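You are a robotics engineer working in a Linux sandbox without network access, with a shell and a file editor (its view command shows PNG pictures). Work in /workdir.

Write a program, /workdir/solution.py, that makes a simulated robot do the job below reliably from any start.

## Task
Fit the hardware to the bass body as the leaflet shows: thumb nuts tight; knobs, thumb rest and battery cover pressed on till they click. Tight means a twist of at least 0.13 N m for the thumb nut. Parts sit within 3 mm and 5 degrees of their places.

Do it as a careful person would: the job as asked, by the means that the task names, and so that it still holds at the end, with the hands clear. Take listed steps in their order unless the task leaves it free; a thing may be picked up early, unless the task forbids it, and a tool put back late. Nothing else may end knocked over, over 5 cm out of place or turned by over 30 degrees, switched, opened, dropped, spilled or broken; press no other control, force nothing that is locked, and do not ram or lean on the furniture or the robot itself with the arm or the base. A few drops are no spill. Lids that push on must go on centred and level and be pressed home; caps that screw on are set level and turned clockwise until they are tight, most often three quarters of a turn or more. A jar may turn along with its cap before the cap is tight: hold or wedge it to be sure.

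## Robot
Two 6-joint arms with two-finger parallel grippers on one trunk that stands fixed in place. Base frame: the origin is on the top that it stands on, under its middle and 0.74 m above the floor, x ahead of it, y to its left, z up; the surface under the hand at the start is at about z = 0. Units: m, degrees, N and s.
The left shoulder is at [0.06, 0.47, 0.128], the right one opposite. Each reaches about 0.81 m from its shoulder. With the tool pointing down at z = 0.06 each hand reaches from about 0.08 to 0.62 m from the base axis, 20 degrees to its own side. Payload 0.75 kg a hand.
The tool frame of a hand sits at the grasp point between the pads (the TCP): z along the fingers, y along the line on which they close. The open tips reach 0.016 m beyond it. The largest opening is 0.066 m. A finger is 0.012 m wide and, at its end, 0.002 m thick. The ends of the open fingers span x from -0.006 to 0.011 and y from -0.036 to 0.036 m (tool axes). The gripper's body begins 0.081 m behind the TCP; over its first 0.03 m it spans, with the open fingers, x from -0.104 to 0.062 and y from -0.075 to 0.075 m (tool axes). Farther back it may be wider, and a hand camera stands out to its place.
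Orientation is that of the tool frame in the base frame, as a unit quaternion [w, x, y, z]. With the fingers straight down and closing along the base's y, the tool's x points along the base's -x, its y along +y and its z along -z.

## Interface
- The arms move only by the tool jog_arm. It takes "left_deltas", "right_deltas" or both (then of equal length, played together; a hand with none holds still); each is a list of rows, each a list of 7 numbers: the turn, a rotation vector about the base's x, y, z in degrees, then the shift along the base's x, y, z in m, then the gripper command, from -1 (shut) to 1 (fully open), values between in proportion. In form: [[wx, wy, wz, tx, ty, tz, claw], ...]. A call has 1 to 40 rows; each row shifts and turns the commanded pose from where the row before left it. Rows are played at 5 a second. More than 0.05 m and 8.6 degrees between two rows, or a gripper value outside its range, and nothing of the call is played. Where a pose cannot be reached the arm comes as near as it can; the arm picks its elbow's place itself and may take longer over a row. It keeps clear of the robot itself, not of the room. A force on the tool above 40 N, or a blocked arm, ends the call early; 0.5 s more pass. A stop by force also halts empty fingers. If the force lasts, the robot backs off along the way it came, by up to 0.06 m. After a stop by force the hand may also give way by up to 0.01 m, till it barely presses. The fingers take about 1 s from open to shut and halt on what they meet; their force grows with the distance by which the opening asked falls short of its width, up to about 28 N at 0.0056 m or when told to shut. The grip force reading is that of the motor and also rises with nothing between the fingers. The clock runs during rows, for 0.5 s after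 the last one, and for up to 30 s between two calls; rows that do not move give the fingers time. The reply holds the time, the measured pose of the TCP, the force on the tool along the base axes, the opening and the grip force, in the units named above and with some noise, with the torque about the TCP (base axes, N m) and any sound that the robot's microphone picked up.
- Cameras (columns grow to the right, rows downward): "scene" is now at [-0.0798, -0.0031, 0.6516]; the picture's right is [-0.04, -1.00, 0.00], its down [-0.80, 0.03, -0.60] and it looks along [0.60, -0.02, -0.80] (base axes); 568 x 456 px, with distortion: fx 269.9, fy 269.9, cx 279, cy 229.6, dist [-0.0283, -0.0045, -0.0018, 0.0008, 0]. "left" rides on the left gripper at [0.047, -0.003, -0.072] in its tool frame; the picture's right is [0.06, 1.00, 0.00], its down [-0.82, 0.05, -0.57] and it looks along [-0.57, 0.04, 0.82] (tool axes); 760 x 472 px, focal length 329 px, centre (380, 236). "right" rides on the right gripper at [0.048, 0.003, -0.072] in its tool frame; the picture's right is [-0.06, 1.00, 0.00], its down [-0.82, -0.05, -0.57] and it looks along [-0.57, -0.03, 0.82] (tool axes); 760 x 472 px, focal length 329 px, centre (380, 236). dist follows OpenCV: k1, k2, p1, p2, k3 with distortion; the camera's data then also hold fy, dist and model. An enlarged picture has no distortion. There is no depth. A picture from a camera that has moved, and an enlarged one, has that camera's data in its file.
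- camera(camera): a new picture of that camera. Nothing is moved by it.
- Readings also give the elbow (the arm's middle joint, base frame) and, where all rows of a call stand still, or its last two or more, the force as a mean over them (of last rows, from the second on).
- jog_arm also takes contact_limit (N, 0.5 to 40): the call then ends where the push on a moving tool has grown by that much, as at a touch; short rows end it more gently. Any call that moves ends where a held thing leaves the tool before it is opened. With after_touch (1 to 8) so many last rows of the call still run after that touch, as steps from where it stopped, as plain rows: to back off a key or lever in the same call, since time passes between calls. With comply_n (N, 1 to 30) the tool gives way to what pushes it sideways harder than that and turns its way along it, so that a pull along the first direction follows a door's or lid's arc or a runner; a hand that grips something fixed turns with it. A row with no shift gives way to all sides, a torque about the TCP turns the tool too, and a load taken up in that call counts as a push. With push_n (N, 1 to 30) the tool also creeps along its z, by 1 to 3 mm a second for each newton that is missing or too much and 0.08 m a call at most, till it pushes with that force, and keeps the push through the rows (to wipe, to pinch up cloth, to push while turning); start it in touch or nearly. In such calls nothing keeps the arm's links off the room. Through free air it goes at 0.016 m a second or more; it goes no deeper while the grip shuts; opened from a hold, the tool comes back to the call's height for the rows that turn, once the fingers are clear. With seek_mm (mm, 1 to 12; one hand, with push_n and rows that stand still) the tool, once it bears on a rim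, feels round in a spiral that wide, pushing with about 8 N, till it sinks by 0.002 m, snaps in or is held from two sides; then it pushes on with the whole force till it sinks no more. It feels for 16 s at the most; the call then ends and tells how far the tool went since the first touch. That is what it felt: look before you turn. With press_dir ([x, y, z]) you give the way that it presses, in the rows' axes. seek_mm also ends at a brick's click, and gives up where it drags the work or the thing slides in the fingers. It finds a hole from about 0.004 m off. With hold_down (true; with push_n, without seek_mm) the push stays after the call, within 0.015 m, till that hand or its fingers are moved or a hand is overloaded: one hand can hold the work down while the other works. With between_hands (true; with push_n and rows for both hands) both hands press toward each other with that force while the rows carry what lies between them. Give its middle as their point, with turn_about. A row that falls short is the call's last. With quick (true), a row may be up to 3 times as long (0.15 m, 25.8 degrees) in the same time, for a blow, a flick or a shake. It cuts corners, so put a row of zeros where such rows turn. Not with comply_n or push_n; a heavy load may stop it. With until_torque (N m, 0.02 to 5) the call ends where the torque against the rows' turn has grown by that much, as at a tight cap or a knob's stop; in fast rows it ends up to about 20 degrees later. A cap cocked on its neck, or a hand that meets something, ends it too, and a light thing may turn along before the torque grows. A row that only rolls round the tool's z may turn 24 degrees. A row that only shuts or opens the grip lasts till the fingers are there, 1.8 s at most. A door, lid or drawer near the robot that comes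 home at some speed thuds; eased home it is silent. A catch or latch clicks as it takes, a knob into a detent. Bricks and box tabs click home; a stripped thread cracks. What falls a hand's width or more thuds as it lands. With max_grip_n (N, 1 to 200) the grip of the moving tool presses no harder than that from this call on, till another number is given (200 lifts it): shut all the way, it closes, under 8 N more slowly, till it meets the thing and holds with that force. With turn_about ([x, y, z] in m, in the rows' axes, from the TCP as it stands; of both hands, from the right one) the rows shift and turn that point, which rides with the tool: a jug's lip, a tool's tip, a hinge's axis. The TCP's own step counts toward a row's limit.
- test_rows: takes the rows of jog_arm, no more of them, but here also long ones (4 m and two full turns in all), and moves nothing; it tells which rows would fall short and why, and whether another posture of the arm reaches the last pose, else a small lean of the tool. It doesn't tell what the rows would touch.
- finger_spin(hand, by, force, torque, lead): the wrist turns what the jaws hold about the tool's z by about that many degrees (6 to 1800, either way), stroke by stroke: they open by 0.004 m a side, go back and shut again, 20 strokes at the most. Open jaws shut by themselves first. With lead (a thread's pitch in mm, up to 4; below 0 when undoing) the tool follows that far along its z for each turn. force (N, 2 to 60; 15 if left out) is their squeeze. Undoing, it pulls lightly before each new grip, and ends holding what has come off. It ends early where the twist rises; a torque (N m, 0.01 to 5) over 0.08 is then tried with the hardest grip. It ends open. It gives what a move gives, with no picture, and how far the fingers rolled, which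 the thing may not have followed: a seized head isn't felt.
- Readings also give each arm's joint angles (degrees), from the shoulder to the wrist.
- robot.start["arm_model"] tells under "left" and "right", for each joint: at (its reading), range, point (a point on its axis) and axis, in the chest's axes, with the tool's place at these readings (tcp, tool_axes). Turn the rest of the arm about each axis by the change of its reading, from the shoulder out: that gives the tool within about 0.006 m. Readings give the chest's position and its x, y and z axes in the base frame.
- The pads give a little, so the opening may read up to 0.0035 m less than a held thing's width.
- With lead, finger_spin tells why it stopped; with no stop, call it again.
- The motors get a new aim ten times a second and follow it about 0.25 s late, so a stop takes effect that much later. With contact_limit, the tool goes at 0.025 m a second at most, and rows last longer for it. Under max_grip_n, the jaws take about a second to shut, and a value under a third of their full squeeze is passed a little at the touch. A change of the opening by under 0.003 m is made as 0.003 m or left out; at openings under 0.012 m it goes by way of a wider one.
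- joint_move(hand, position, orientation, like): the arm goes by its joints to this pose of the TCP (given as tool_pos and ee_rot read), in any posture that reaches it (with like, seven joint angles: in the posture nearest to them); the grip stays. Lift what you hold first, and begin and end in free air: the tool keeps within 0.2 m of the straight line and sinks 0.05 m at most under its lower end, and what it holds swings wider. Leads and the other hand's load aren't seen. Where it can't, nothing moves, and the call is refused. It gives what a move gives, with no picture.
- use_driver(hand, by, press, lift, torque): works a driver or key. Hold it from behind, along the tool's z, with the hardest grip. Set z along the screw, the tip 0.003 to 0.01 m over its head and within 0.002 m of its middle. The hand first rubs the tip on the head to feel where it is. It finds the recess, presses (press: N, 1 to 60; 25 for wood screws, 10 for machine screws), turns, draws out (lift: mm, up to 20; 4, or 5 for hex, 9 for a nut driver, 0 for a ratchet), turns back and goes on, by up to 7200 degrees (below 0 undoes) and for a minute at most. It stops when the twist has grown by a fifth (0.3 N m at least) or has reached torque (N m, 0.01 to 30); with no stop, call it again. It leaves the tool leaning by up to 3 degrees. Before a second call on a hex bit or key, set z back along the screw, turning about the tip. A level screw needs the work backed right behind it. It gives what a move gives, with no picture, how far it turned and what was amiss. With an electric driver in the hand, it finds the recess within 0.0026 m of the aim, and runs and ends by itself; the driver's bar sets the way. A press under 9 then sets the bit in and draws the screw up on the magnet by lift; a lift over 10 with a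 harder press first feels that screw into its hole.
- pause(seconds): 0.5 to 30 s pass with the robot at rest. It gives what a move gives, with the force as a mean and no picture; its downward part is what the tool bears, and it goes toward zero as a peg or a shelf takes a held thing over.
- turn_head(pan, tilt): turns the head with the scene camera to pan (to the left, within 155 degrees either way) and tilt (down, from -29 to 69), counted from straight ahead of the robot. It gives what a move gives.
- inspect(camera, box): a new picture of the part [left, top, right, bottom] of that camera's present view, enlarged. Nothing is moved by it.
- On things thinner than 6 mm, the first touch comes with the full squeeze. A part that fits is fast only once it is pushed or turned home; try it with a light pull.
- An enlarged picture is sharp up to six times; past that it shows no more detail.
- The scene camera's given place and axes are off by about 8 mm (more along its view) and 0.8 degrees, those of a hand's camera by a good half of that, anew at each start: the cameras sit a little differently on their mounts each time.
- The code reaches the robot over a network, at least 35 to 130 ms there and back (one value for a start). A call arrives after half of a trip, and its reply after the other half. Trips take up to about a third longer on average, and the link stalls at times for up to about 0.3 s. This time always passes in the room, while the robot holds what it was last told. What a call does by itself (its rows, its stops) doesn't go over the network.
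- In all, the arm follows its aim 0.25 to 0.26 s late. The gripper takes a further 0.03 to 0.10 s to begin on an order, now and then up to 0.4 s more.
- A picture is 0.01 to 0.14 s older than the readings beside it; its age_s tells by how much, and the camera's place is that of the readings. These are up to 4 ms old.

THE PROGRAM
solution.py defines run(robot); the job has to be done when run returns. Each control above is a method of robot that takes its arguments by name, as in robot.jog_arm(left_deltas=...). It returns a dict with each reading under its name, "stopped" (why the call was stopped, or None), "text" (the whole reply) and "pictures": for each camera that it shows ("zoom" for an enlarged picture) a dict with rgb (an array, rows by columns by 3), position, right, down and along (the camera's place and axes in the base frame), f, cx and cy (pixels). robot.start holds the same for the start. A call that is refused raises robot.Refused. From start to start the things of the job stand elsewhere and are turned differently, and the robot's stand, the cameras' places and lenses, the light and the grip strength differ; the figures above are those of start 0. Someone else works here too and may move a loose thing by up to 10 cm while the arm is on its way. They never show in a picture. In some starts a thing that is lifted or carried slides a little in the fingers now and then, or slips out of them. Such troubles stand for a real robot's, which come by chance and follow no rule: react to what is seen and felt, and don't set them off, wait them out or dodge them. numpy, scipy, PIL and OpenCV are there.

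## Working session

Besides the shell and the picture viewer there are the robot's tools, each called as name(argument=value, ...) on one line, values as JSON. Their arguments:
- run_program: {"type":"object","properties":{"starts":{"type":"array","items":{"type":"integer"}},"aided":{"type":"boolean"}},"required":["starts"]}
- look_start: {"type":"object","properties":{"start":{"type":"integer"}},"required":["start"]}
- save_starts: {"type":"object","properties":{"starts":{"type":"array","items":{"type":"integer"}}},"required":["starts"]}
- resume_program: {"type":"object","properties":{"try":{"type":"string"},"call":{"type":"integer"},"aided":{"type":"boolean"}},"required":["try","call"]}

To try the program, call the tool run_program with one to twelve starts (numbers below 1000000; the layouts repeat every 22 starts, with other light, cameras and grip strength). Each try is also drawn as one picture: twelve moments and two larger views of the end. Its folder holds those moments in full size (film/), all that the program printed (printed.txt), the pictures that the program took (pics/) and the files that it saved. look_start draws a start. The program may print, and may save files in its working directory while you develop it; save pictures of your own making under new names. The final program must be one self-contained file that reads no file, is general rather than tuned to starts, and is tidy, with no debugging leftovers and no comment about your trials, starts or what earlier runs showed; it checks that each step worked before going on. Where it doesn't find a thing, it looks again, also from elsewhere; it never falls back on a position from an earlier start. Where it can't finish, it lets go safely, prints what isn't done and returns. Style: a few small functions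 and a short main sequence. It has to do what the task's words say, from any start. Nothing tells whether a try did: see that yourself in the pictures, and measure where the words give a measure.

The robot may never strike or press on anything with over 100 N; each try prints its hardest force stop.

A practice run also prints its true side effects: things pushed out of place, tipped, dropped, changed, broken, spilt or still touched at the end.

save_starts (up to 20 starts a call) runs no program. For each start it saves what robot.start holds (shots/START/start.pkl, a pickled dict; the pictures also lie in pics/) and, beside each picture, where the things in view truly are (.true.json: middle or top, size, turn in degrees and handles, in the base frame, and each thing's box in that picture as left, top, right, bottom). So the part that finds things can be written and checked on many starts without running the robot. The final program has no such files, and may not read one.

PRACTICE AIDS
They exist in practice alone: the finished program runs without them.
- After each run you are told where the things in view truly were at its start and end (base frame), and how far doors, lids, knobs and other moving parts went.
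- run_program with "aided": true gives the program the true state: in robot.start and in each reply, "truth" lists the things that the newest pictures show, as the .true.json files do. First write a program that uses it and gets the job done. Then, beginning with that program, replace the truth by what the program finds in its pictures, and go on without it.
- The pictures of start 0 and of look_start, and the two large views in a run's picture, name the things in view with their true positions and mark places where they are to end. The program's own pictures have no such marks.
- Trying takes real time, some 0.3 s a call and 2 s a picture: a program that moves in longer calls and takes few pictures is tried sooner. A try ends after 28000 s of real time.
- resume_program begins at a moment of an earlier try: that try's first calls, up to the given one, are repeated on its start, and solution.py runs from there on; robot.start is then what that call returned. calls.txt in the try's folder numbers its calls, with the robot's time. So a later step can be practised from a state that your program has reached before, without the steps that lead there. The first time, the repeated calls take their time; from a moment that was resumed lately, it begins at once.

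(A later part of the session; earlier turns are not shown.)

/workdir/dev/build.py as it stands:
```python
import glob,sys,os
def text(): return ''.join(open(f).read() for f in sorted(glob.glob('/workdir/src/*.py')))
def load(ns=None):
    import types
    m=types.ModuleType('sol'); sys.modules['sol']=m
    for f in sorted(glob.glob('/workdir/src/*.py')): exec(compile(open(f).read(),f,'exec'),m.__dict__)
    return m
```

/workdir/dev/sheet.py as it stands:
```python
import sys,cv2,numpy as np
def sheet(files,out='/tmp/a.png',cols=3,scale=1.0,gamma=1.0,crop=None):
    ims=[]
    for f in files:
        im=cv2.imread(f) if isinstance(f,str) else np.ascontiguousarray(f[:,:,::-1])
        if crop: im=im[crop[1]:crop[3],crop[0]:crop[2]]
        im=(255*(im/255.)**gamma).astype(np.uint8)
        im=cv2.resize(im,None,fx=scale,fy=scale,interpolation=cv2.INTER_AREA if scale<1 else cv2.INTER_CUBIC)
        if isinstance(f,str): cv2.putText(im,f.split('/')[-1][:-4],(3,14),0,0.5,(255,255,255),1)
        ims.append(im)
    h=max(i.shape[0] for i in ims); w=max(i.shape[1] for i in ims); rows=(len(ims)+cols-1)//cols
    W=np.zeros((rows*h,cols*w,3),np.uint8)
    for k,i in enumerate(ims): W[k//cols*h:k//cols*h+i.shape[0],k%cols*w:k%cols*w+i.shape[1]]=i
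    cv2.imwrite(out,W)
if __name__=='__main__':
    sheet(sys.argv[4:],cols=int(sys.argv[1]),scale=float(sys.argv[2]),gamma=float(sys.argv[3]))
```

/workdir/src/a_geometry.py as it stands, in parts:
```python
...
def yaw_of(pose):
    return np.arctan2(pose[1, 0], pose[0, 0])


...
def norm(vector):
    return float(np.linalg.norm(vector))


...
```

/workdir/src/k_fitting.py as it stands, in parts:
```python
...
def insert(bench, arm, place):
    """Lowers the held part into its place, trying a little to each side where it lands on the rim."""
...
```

```bash
cd /workdir/dev; grep -h -E 'NONE|R40|R16R0|L32R0|L24L0' /tmp/p1.txt /tmp/p2.txt | cut -c1-150; python3 - <<'E'
import sys; sys.path.insert(0,'/workdir/dev')
from dv import *
W=pickle.load(open('/tmp/worlds.pkl','rb'))
for s,(tb,lf,B,T) in W.items():
    print(s,[int(x) for x in tb],[(n[:7],np.round(P[:2,3]).tolist(),round(yaw_of(P)/DEG),round(min(norm(P[:2,3]-q) for q in SHOULDERS.values()))) for n,P in T if min(norm(P[:2,3]-q) for q in SHOULDERS.values())<205])
E
```

```text
22 7 [385.  39.] -90  bay:L0R4, prp:L0R0, pip:L0,L0R0, coe:R0, bre:R0, tht:R0,R0,R0,R16R0, sae:R0,R0,R0,R0, knb:L0,L0R0,L8R0, tht:L8, bar:L32R4,
23 6 [371.  36.] -89  bay:L0R0, prp:L8R0, pip:L0,L0R0, coe:R0, bre:R0, tht:R0,R0,R0,R16R0, sae:R0,R0,R0,R0, knb:L0,L0R0,L0R0, tht:L4, bar:L0R0,
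24 6 [382.  63.] -90  bay:L0R8, prp:L0, pip:L0,L32R0, coe:R0, bre:R0, tht:R0,R0,R0,R0, sae:R0,R0,R0,R0R0, knb:L0,L0,L0R0, tht:L0, bar:L0R8,
26 5 [264.   3.] -3  bay:L0, prp:L0R0, pip:L0,L0, coe:R16R0, bre:R8, tht:R0,R0,R0,R0L0, sae:R0,R8,R8,R0L4, knb:L0R0,L0R0,L0R0, tht:L0, bar:L16,
28 5 [282.  35.] -88  bay:L0R0, prp:L0R0, pip:L0,L0, coe:NONE, bre:R0, tht:R0,R0,R0,R8R0, sae:R16,R24R0,R0,R0, knb:L0,L0,L8R0, tht:L0, bar:L0R0,
29 4 [341.  50.] -176  bay:L0, prp:L0, pip:L24L0,L0, coe:R0L0, bre:R0, tht:R0L0,R0L0,R0,R0, sae:R0,R0,R0,R24R0, knb:L0,L8,L0, tht:L0, bar:L0,
31 4 [330.  81.] -89  bay:L16, prp:L24L0, pip:L0,L0, coe:R16L0, bre:R0, tht:R0,R0,R0,R0, sae:R0,R0,R0,R0, knb:L0,L0,L4, tht:L0, bar:L8,
32 4 [361.  66.] -88  bay:L0R8, prp:L0, pip:L0,L0, coe:R40R0, bre:R0, tht:R0,R0,R0,R0, sae:R0,R0,R0,R0, knb:L0,L0,L0R0, tht:L0, bar:L24(4.6),
33 7 [253.  29.] 0  bay:L8, prp:L0R0, pip:L0,L0, coe:R0, bre:R16, tht:R0,R0,R24R0,R0L0, sae:R8,R24L4,R0L0,R0L0, knb:L0R0,L32R0,L0R0, tht:L0, bar:L0,
22 [-652, 550, 750] [('thumb n', [152.0, -344.0], 0, 156)]
23 [-652, 550, 750] [('control', [118.0, -276.0], 102, 202), ('thumb n', [209.0, -408.0], 0, 162)]
24 [-600, 600, 750] [('pickup', [195.0, 386.0], 178, 159), ('saddle', [250.0, -482.0], 161, 190)]
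25 [-652, 550, 750] [('pickup', [213.0, 350.0], -7, 194), ('bridge ', [213.0, -447.0], 124, 155)]
26 [-648, 554, 750] [('control', [227.0, -413.0], -109, 176)]
27 [-652, 552, 752] [('control', [255.0, -527.0], -114, 203)]
28 [-652, 550, 700] [('battery', [236.0, 370.0], 180, 202), ('saddle', [111.0, -316.0], 3, 162), ('control', [199.0, -435.0], 108, 143), ('knob', [155.0, 316.0], -54, 181)]
29 [-652, 550, 750] [('pickup', [161.0, 311.0], -48, 188), ('pickup', [236.0, 453.0], 66, 177)]
30 [-650, 552, 748] [('pickup', [250.0, 465.0], 106, 190), ('control', [226.0, -384.0], 149, 187)]
31 [-600, 600, 700] [('pickup', [66.0, 270.0], -56, 200), ('control', [98.0, -317.0], -146, 158), ('knob', [247.0, 387.0], -24, 205), ('knob', [235.0, 517.0], 164, 181)]
32 [-600, 602, 752] [('pickup', [141.0, 288.0], 77, 199), ('control', [240.0, -431.0], 99, 184)]
33 [-650, 552, 748] [('saddle', [146.0, -349.0], -73, 148)]
```

```bash
cd /workdir; wc -l src/*.py dev/*.py
```

```text
    82 src/a_geometry.py
    57 src/b_shapes.py
   208 src/c_edges.py
   107 src/d_kit.py
   160 src/e_body.py
   115 src/f_parts.py
   210 src/g_arm.py
   287 src/h_plan.py
   232 src/i_bench.py
   103 src/j_handle.py
   233 src/k_fitting.py
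   118 src/l_search.py
    93 src/m_main.py
    58 dev/ba.py
    31 dev/ba2.py
    31 dev/ba3.py
    20 dev/ba4.py
    22 dev/base.py
     7 dev/build.py
    28 dev/cal.py
    10 dev/col.py
    15 dev/comp.py
    24 dev/data.py
    42 dev/dims.py
    42 dev/dims2.py
    53 dev/dv.py
     7 dev/ed.py
    29 dev/fing.py
    66 dev/harness.py
    60 dev/kin.py
    14 dev/leaf.py
    34 dev/meas.py
    13 dev/outl.py
    23 dev/rep.py
    16 dev/sheet.py
    19 dev/sock.py
    14 dev/tbody.py
    21 dev/tfind.py
    32 dev/tplan.py
  2736 total
```

```bash
cd /workdir; cat src/a_geometry.py src/d_kit.py src/g_arm.py
```

```text
"""Fits the hardware to the bass body in the leaflet's order.

Lengths are in mm and angles in radians unless a name says otherwise. Poses are 4 x 4 matrices.
"""
from dataclasses import dataclass, field, replace
from itertools import product

import cv2
import numpy as np
from scipy import ndimage, optimize
from scipy.spatial.transform import Rotation

DEG = np.pi / 180
UP = np.array([0.0, 0.0, 1.0])


class Trouble(Exception):
    """A step did not work."""


# ---------------------------------------------------------------- poses

def pose_of(rotation=None, position=(0, 0, 0)):
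    pose = np.eye(4)
    if rotation is not None:
        pose[:3, :3] = rotation
    pose[:3, 3] = position
    return pose


def turn(vector):
    return cv2.Rodrigues(np.array(vector, float))[0]


def upright(x=0.0, y=0.0, z=0.0, yaw=0.0):
    return pose_of(turn([0, 0, yaw]), (x, y, z))


def twist(step):
    """The pose that turns by step[:3] and shifts by step[3:]."""
    return pose_of(turn(step[:3]), step[3:])


def inverse(pose):
    return pose_of(pose[:3, :3].T, -pose[:3, :3].T @ pose[:3, 3])


def carry(pose, points):
    """Points moved by a pose, or by each of several."""
    shift = pose[:3, 3] if pose.ndim == 2 else pose[..., None, :3, 3]
    return np.asarray(points, float) @ np.swapaxes(pose[..., :3, :3], -1, -2) + shift


def gap(goal, pose):
    """The turn and the shift, in the outer frame's axes, that take pose to goal."""
    return np.r_[Rotation.from_matrix(goal[:3, :3] @ pose[:3, :3].T).as_rotvec(), goal[:3, 3] - pose[:3, 3]]


def moved(pose, step):
    """The pose after a turn about its own origin and a shift, both in the outer frame's axes."""
    return pose_of(turn(step[:3]) @ pose[:3, :3], pose[:3, 3] + step[3:])


def raised(pose, height):
    return pose_of(pose[:3, :3], pose[:3, 3] + height * UP)


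def yaw_of(pose):
    return np.arctan2(pose[1, 0], pose[0, 0])


def tilt_of(pose):
    return np.arccos(np.clip(pose[..., 2, 2], -1, 1))


def norm(vector):
    return float(np.linalg.norm(vector))


def spread(turn_deg, shift):
    """Standard deviations of a pose; each argument is one number or three."""
    return np.r_[np.broadcast_to(turn_deg, 3) * DEG, np.broadcast_to(shift, 3)]


# ---------------------------------------------------------------- the kit

# The body's frame lies on its top face in the middle of the first pickup pocket, x toward the tail.
BODY_TOP = 40.0
BODY_RIM = np.array([
    (-172, 92), (-166, 104), (-150, 112), (-87, 118), (-31, 104), (0, 102), (20, 108), (93, 132), (135, 136),
    (170, 132), (200, 122), (222, 105), (234, 60), (240, -10), (236, -63), (222, -120), (214, -130), (196, -140),
    (140, -148), (71, -138), (45, -132), (0, -113), (-30, -112), (-85, -117), (-110, -112), (-122, -99),
    (-114, -87), (-85, -79), (-75, -62), (-85, -46), (-122, -36), (-124, 0), (-122, 34), (-104, 48), (-104, 62),
    (-124, 67), (-150, 78)], float)
BODY_SLOPES = [loop(90, 64, 4, 0, -94, 0), np.array([(170, 140, 0), (245, 140, 0), (245, 20, 0)], float)]
POCKETS = [(loop(39, 101, 3, 0), 14), (loop(39, 101, 3, 0, 85), 14), (loop(49.4, 27.4, 0, 0, 99, 98), 22),
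           (loop(107, 28, 3, 0, 123, -101), 13)]
STUDS = ([post(6, 0, 16, 1, x, -101) for x in (51, 195)] + [post(6, 0, 13, 1, 177, y) for y in (-58, 58)]
         + [post(5, 0, 8, 1, x, 70) for x in (-1, 31)])
BODY = Shape([], [rim for rim, _ in POCKETS])

SHAFTS = (-38, 0, 38)
STRINGS = (-28.5, -9.5, 9.5, 28.5)
SHAPES = {
    "battery": Shape([block(45.2, 26.2, 1.5, 0, 17.5, 0.7, x=-1.6)], [loop(0, 23, 0, 17.5, x=9.9)]),
    "preamp": Shape([block(50, 26, 1, 0, 17.5, 1)], [circle(9, 17.8, x) for x in (-12, 12)]),
    "pickup": Shape([block(38, 100, 4, 0, 27.9, 1.5)], [circle(8.3, 28.2, x, y) for x in (-8.5, 8.5) for y in STRINGS]),
    "control plate": Shape([block(170, 37.8, 12, 12, 20, 0.8)] + [post(10.7, 20, 22, 0, x) for x in SHAFTS]
                           + [post(5.9, 22, 32, 0.7, x) for x in SHAFTS],
                           [circle(6.8, 20, x) for x in (-72, 72)]),
    "bridge plate": Shape([block(52, 138, 4.5, 0, 5, 0.5), block(52, 84, 2.5, 5, 12, 0.7)],
                          [circle(6.6, 5, 0, y) for y in (-58, 58)] + [loop(30.8, 14.8, 0, 12, 0, y) for y in STRINGS]),
    "thumb nut": Shape([post(13, 0, 5.5), np.vstack([post(20.2, 5.5, 14.6), circle(19, 16)])],
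                       [circle(6.8, 16), circle(19, 16)], [circle(6.8, 0)]),
    "saddle": Shape([block(30, 14, 1, 0, 16.7, 1)],
                    [loop(27, 2, 0, 16.8)] + [circle(2.6, 16.8, x, y) for x in (-8, 8) for y in (-3.6, 3.6)]),
    "knob": Shape([np.vstack([post(19.5, 0, 15.1), circle(13, 16.7), circle(5, 17.9)])],
                  [circle(19.5, 15.1)], [circle(19.5, 0), circle(6.8, 0)]),
    "thumb rest": Shape([block(52, 14, 4, 0, 14.5, 1.6)], [circle(5.7, 14.6, x) for x in (-16, 16)]),
    "battery cover": Shape([block(48, 26, 1, 0, 3.2), block(58, 36, 3, 3.2, 11.4, 1)]),
}


@dataclass(eq=False)
class Kind:
    """What is common to parts of one name. Their frame lies in the middle of their foot."""
    name: str
    colour: str
    ways: int  # turns about z in which it looks and fits the same; 0 if it is round
    places: list  # x, y and z of its foot in the body's frame
    travel: float  # how far above its place it first meets the body
    entered: float  # how far above its place it is safely on its way in
    tips: float  # height of the fingertips above its foot
    sink: float = 0.5  # how far it may slide home by itself when the fingers can follow no farther
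    pocket: tuple = None  # length and width of its pocket's mouth, and how far below that its foot lies
    fixing: str = "lay"
    plate: str = None  # the plate that carries it
    pad: tuple = None  # where on its top to press, if not on the middle

    def __post_init__(self):
        self.shape = SHAPES[self.name]
        self.points = np.vstack(self.shape.solids + [np.zeros(3)])
        self.low, self.high = self.points.min(0), self.points.max(0)
        self.size, self.middle = self.high - self.low, (self.high + self.low) / 2
        self.pad = self.pad or (0, 0, self.high[2])
        self.places = [upright(*place) for place in self.places]
        self.turns = np.array([upright(yaw=2 * np.pi * i / (self.ways or 12)) for i in range(self.ways or 12)])
        tumbles = [(0, 0), (2, 0), (1, 0), (0, 1), (-1, 0), (0, -1)][:{0: 3, 1: 6, 2: 4}[self.ways]]
        self.rests = [self.resting(turn(np.r_[quarters, 0] * np.pi / 2)) for quarters in tumbles]
        self.on_side = self.rests[2 if self.size[0] < WIDEST_GRASP else 3]

    def showing(self, height):
        """Its shape when it stands so high above its place."""
        if self.pocket is None:
            return self.shape
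        return replace(self.shape, mouth=np.multiply(self.pocket, (0.5, 0.5, 1)) - height * UP)

    def resting(self, rotation):
        """Its pose when it is turned so and rests on the origin."""
        return pose_of(rotation, UP * (np.abs(rotation[2]) @ self.size / 2) - rotation @ self.middle)


WIDEST_GRASP = 60
KINDS = [
    Kind("battery", "red", 1, [(99, 98, -21)], 21, 17, 11, sink=14, pocket=(49.4, 27.4, 21)),
    Kind("preamp", "blue", 2, [(123, -101, -32)], 32, 15, 11, sink=10, pocket=(107, 28, 32)),
    Kind("pickup", "black", 2, [(0, 0, -14), (85, 0, -14)], 14, 9, 17, pocket=(39, 101, 14)),
    Kind("control plate", "pale", 2, [(123, -101, -12)], 16, 6, 11, sink=3, pad=(19, 0, 20)),
    Kind("bridge plate", "pale", 2, [(177, 0, 0)], 13, 6, 3),
    Kind("thumb nut", "brass", 0, [(51, -101, 8), (195, -101, 8), (177, -58, 5), (177, 58, 5)], 8, 7, 5.5,
         fixing="screw"),
    Kind("saddle", "brass", 2, [(177, y, 5) for y in STRINGS], 7, 4, 9, pocket=(30.8, 14.8, 7), plate="bridge plate"),
    Kind("knob", "black", 0, [(123 + x, -101, 10.5) for x in SHAFTS], 9.5, 7, 5, fixing="click", plate="control plate"),
    Kind("thumb rest", "black", 2, [(15, 70, 0)], 8, 5, 5, fixing="click"),
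    Kind("battery cover", "black", 2, [(99, 98, -3.2)], 3.2, 2.6, 5.5, pocket=(49.4, 27.4, 3.2), fixing="click"),
]


@dataclass(eq=False)
class Part:
    kind: Kind
    pose: np.ndarray
    place: np.ndarray = None  # where in the body's frame it has been fitted


LEAFLET = np.array([(x, y, z) for x, z in ((0, 0), (151, 262)) for y in (-212, 212)], float)
SHOULDERS = {"left": np.array([60.0, 470.0]), "right": np.array([60.0, -470.0])}
ROBOT_FEET = [post(100, 0, 60)] + [post(diameter, 0, top, 0, *shoulder) for shoulder in SHOULDERS.values()
                                   for diameter, top in ((215, 15), (150, 80), (100, 160))]


# ---------------------------------------------------------------- the arms

UPPER_ARM, FOREARM, WRIST_TO_TCP, SHOULDER_HEIGHT = np.array([59.55, 0.0, 300.0]), 300.0, 200.0, 128.0
JOINT_LOW = np.array([-170, -100, 19, -120, 15, -170]) * DEG
JOINT_HIGH = np.array([170, 68.5, 170, 120, 122, 170]) * DEG
FULL_OPENING = 66.0
TIPS = np.array([3.2, 0.0, 15.5])
FINGERS_DOWN = np.diag([-1.0, 1.0, -1.0, 1.0])


def about(axis, angles):
    """Rotation matrices about the y axis (1) or the z axis (2), for any number of angles."""
    i, j = (2, 0) if axis == 1 else (0, 1)
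    matrices = np.zeros(np.shape(angles) + (3, 3))
    matrices[..., axis, axis] = 1
    matrices[..., i, i] = matrices[..., j, j] = np.cos(angles)
    matrices[..., j, i], matrices[..., i, j] = np.sin(angles), -np.sin(angles)
    return matrices


def forward(shoulder, joints):
    """The tool's pose, and the places of the upper arm's bend, the elbow and the wrist."""
    q = np.moveaxis(joints, -1, 0)
    upper = about(2, q[0]) @ about(1, q[1])
    fore = upper @ about(1, q[2])
    hand = fore @ about(2, q[3]) @ about(1, q[4]) @ about(2, q[5])
    elbow = shoulder + upper @ UPPER_ARM
    wrist = elbow + FOREARM * fore[..., 2]
    pose = np.zeros(hand.shape[:-2] + (4, 4))
    pose[..., :3, :3], pose[..., :3, 3], pose[..., 3, 3] = hand, wrist + WRIST_TO_TCP * hand[..., 2], 1
    return pose, (shoulder + UPPER_ARM[2] * upper[..., 2], elbow, wrist)


def solve_joints(shoulder, poses):
    """Elbow-up joint angles for tool poses; a pose that is too far gets a straight arm."""
    x, y, z = np.moveaxis(poses[..., :3, 3] - WRIST_TO_TCP * poses[..., :3, 2] - shoulder, -1, 0)
    upper, bend = norm(UPPER_ARM), np.arctan2(UPPER_ARM[0], UPPER_ARM[2])
    fold = np.arccos(np.clip((x * x + y * y + z * z - upper ** 2 - FOREARM ** 2) / (2 * upper * FOREARM), -1, 1))
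    waist = np.arctan2(y, x)
    lift = np.arctan2(np.hypot(x, y), z) - np.arctan2(FOREARM * np.sin(fold), upper + FOREARM * np.cos(fold)) - bend
    hand = np.swapaxes(about(2, waist) @ about(1, lift + fold + bend), -1, -2) @ poses[..., :3, :3]
    return np.stack([waist, lift, fold + bend, np.arctan2(hand[..., 1, 2], hand[..., 0, 2]),
                     np.arccos(np.clip(hand[..., 2, 2], -1, 1)), np.arctan2(hand[..., 2, 1], -hand[..., 2, 0])], -1)


def picture_pose(picture):
    axes = Rotation.from_matrix(np.array([picture["right"], picture["down"], picture["along"]]).T)
    return pose_of(axes.as_matrix(), 1000 * np.array(picture["position"]))


class Arm:
    """One arm. Its joints are soft, so it knows how they are read, how they sag and how they stick."""
    SAG = np.array([0, 0, 1.15, 0, -0.55, 0]) * DEG
    STICK = np.array([0.14, 0.72, 0.25, 0.15, 0.05, 0.13]) * DEG
    RUN_UP = np.array([1, 1.5, 3.5, -2.5, -3, 2]) * DEG

    def __init__(self, robot, hand):
        self.robot, self.hand = robot, hand
        self.signs = np.array([1, 1, 1, 1, 1, 1] if hand == "right" else [-1, 1, 1, -1, 1, -1])
        self.nominal_shoulder = np.r_[SHOULDERS[hand], SHOULDER_HEIGHT]
        self.shoulder, self.offsets = self.nominal_shoulder, np.zeros(6)
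        self.take_reading(robot.start)
        self.mount = inverse(forward(self.shoulder, self.read)[0]) @ picture_pose(robot.start["pictures"][hand])
        self.eye = self.mount
        self.slack, self.claw = np.zeros(6), FULL_OPENING
        self.held, self.grip = None, None
        self.aimed, self.clicks = self.tool[:3, :3], 0
        self.mishaps = []  # tool poses at which a step has failed

    def take_reading(self, reply):
        """Notes the joint angles, made more exact than they are rounded by the reading of the tool's pose."""
        self.reply, self.opening = reply, 1000 * reply[self.hand + "_grip_width"]
        rounded = np.delete(reply[self.hand + "_joint angles"], 2) * DEG * self.signs
        rotation = Rotation.from_quat(np.roll(reply[self.hand + "_ee_rot"], -1)).as_matrix()
        poses = forward(self.nominal_shoulder, rounded + np.vstack([np.zeros(6), 1e-4 * np.eye(6)]))[0]
        rates = np.array([gap(other, poses[0]) / 1e-4 / spread(0.07, 0.1) for other in poses[1:]])
        miss = gap(pose_of(rotation, 1000 * np.array(reply[self.hand + "_tool_pos"])), poses[0]) / spread(0.07, 0.1)
        self.read = rounded + np.linalg.solve(rates @ rates.T + np.eye(6) / (0.05 * DEG) ** 2, rates @ miss)

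    @property
    def joints(self):
        return self.read + self.offsets

    @property
    def tool(self):
        return forward(self.shoulder, self.joints)[0]

    def solve(self, poses):
        return solve_joints(self.shoulder, poses)

    def room_to_move(self, joints):
        """The least angle that is left to a joint's limit, as commanded or in truth."""
        both = np.stack([joints, joints - self.offsets - self.SAG])
        return np.minimum(both - JOINT_LOW, JOINT_HIGH - both).min((0, -1))

    def call(self, control, **arguments):
        try:
            self.take_reading(getattr(self.robot, control)(**arguments))
        except self.robot.Refused as refusal:
            raise Trouble(f"{control} was refused: {refusal}") from refusal
        self.clicks += any(sound in str(self.reply.get("heard")) for sound in ("snap", "click"))
        return self.reply

    def jump(self, pose):
        """Moves by the joints to a pose, as it is read."""
        orientation = np.roll(Rotation.from_matrix(pose[:3, :3]).as_quat(), 1)
        self.call("joint_move", hand=self.hand, position=(pose[:3, 3] / 1000).tolist(), orientation=orientation.tolist())
        self.aimed = pose[:3, :3]

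    def play(self, steps, **options):
        """Plays steps of the commanded pose; returns whether the torque that was asked for has ended them."""
        rows = np.insert(np.array(steps) / spread(1, 1000), 6, 2 * self.claw / FULL_OPENING - 1, axis=1).tolist()
        for step in steps:
            self.aimed = turn(step[:3]) @ self.aimed
        for first in range(0, len(rows), 40):
            stopped = self.call("jog_arm", **{self.hand + "_deltas": rows[first:first + 40]}, **options)["stopped"]
            if stopped and "torque grew" in stopped:
                return True
            if stopped:
                raise Trouble(stopped)
        return False

    def follow(self, path):
        """Moves through joint angles, one per row, allowing for the play in each joint."""
        aims, slack, last = [self.joints + self.slack * self.STICK], self.slack, self.joints
        for joints in path:
            slack = np.clip(slack + (joints - last) / self.STICK * 4, -1, 1)
            aims.append(joints + slack * self.STICK)
            last = joints
        poses = forward(self.nominal_shoulder, np.array(aims) - self.offsets - self.SAG)[0]
        self.slack, steps = slack, []
        for before, after in zip(poses, poses[1:]):
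            step = gap(after, before)
            count = int(max(norm(step[:3]) / (8.4 * DEG), norm(step[3:]) / 48)) + 1
            steps += [step / count] * count
        self.play(steps + [np.zeros(6)])

    def glide(self, goal, pace=8):
        """Moves the tool along a straight line by about pace mm a row, easing in at the end."""
        start = self.tool
        step = gap(goal, start)
        shares = eased(max(norm(step[3:]) / pace, norm(step[:3]) / (4 * DEG)))
        self.follow(self.solve(np.array([moved(start, share * step) for share in shares])))

    def settle(self, goal, within, tries=5):
        """Runs up to the goal from one side again and again till the tool stands over it within so many mm."""
        joints = self.solve(goal)
        run_up = self.RUN_UP * [1, 1, np.clip((joints[2] - JOINT_LOW[2]) / self.RUN_UP[2], 0.3, 1), 1, 1, 1]
        for attempt in range(tries):
            gain = 1 if attempt == 0 or norm(miss[3:5]) > 2 else 0.7 / np.sqrt(attempt)
            aim = self.joints + gain * (joints - self.joints)
            away = [self.joints + share * (aim - run_up - self.joints) for share in (0.5, 1, 1)]
            self.follow(away + [aim - (1 - share) * run_up for share in eased(3)])
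            miss = gap(goal, self.tool)
            if norm(miss[3:5]) < within and abs(miss[5]) < 2.5 and norm(miss[:3]) < max(within, 0.6) * DEG:
                break
        return miss

    def relax(self):
        """Brings the command to the middle of the joints' play, so that the tool stays put when it is shaken."""
        aims = np.array([self.joints + self.slack * self.STICK, self.joints])
        before, after = forward(self.nominal_shoulder, aims - self.offsets - self.SAG)[0]
        self.slack = np.zeros(6)
        self.play([gap(after, before)])

    def roll(self, angle, pace=23.5 * DEG, wait=0, **options):
        """Turns the last joint alone to an angle, after so many rows; returns whether a torque stopped it."""
        rows = int(abs(angle - self.read[5]) / pace) + 1
        axis = self.aimed[:, 2]
        stopped = self.play([np.zeros(6)] * wait + [np.r_[axis * (angle - self.read[5]) / rows, 0, 0, 0]] * rows, **options)
        if stopped:
            self.aimed = turn(axis * (self.read[5] - angle)) @ self.aimed
        return stopped

    def push(self, force, rows):
        self.play(np.zeros((rows, 6)), push_n=force, press_dir=[0, 0, -1])

    def set_opening(self, opening, **options):
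        self.claw = min(opening, FULL_OPENING)
        self.play(np.zeros((1, 6)), **options)

    def look(self, around=None, zoom=1.0):
        """A view from the hand's camera with the fingers marked as hidden; enlarged around a point if asked."""
        if zoom == 1:
            picture = self.robot.camera(camera=self.hand)["pictures"][self.hand]
        else:
            plain = View(self.robot.start["pictures"][self.hand], self.tool @ self.eye)
            picture = enlarge(self.robot, self.hand, plain.project(around), plain.rgb.shape, zoom)
        return self.view(picture)

    def view(self, picture):
        view = View(picture, self.tool @ self.eye)
        view.hide(fingers(self.opening) + knuckles(self.opening), self.tool, 0.4)
        return view


def eased(rows):
    """Shares of a way, one per row, that start gently and end slowly."""
    time = np.linspace(0, 1, int(1.5 * rows) + 3)[1:]
    return 1 - (1 - time) ** 2 * (1 + 2 * time)


def enlarge(robot, camera, pixel, shape, zoom):
    size = np.array(shape[1::-1])
    half = size / zoom / 2
    middle = np.clip(pixel, half, size - half)
    box = [int(edge) for edge in np.r_[middle - half, middle + half]]
    return robot.inspect(camera=camera, box=box)["pictures"]["zoom"]
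```

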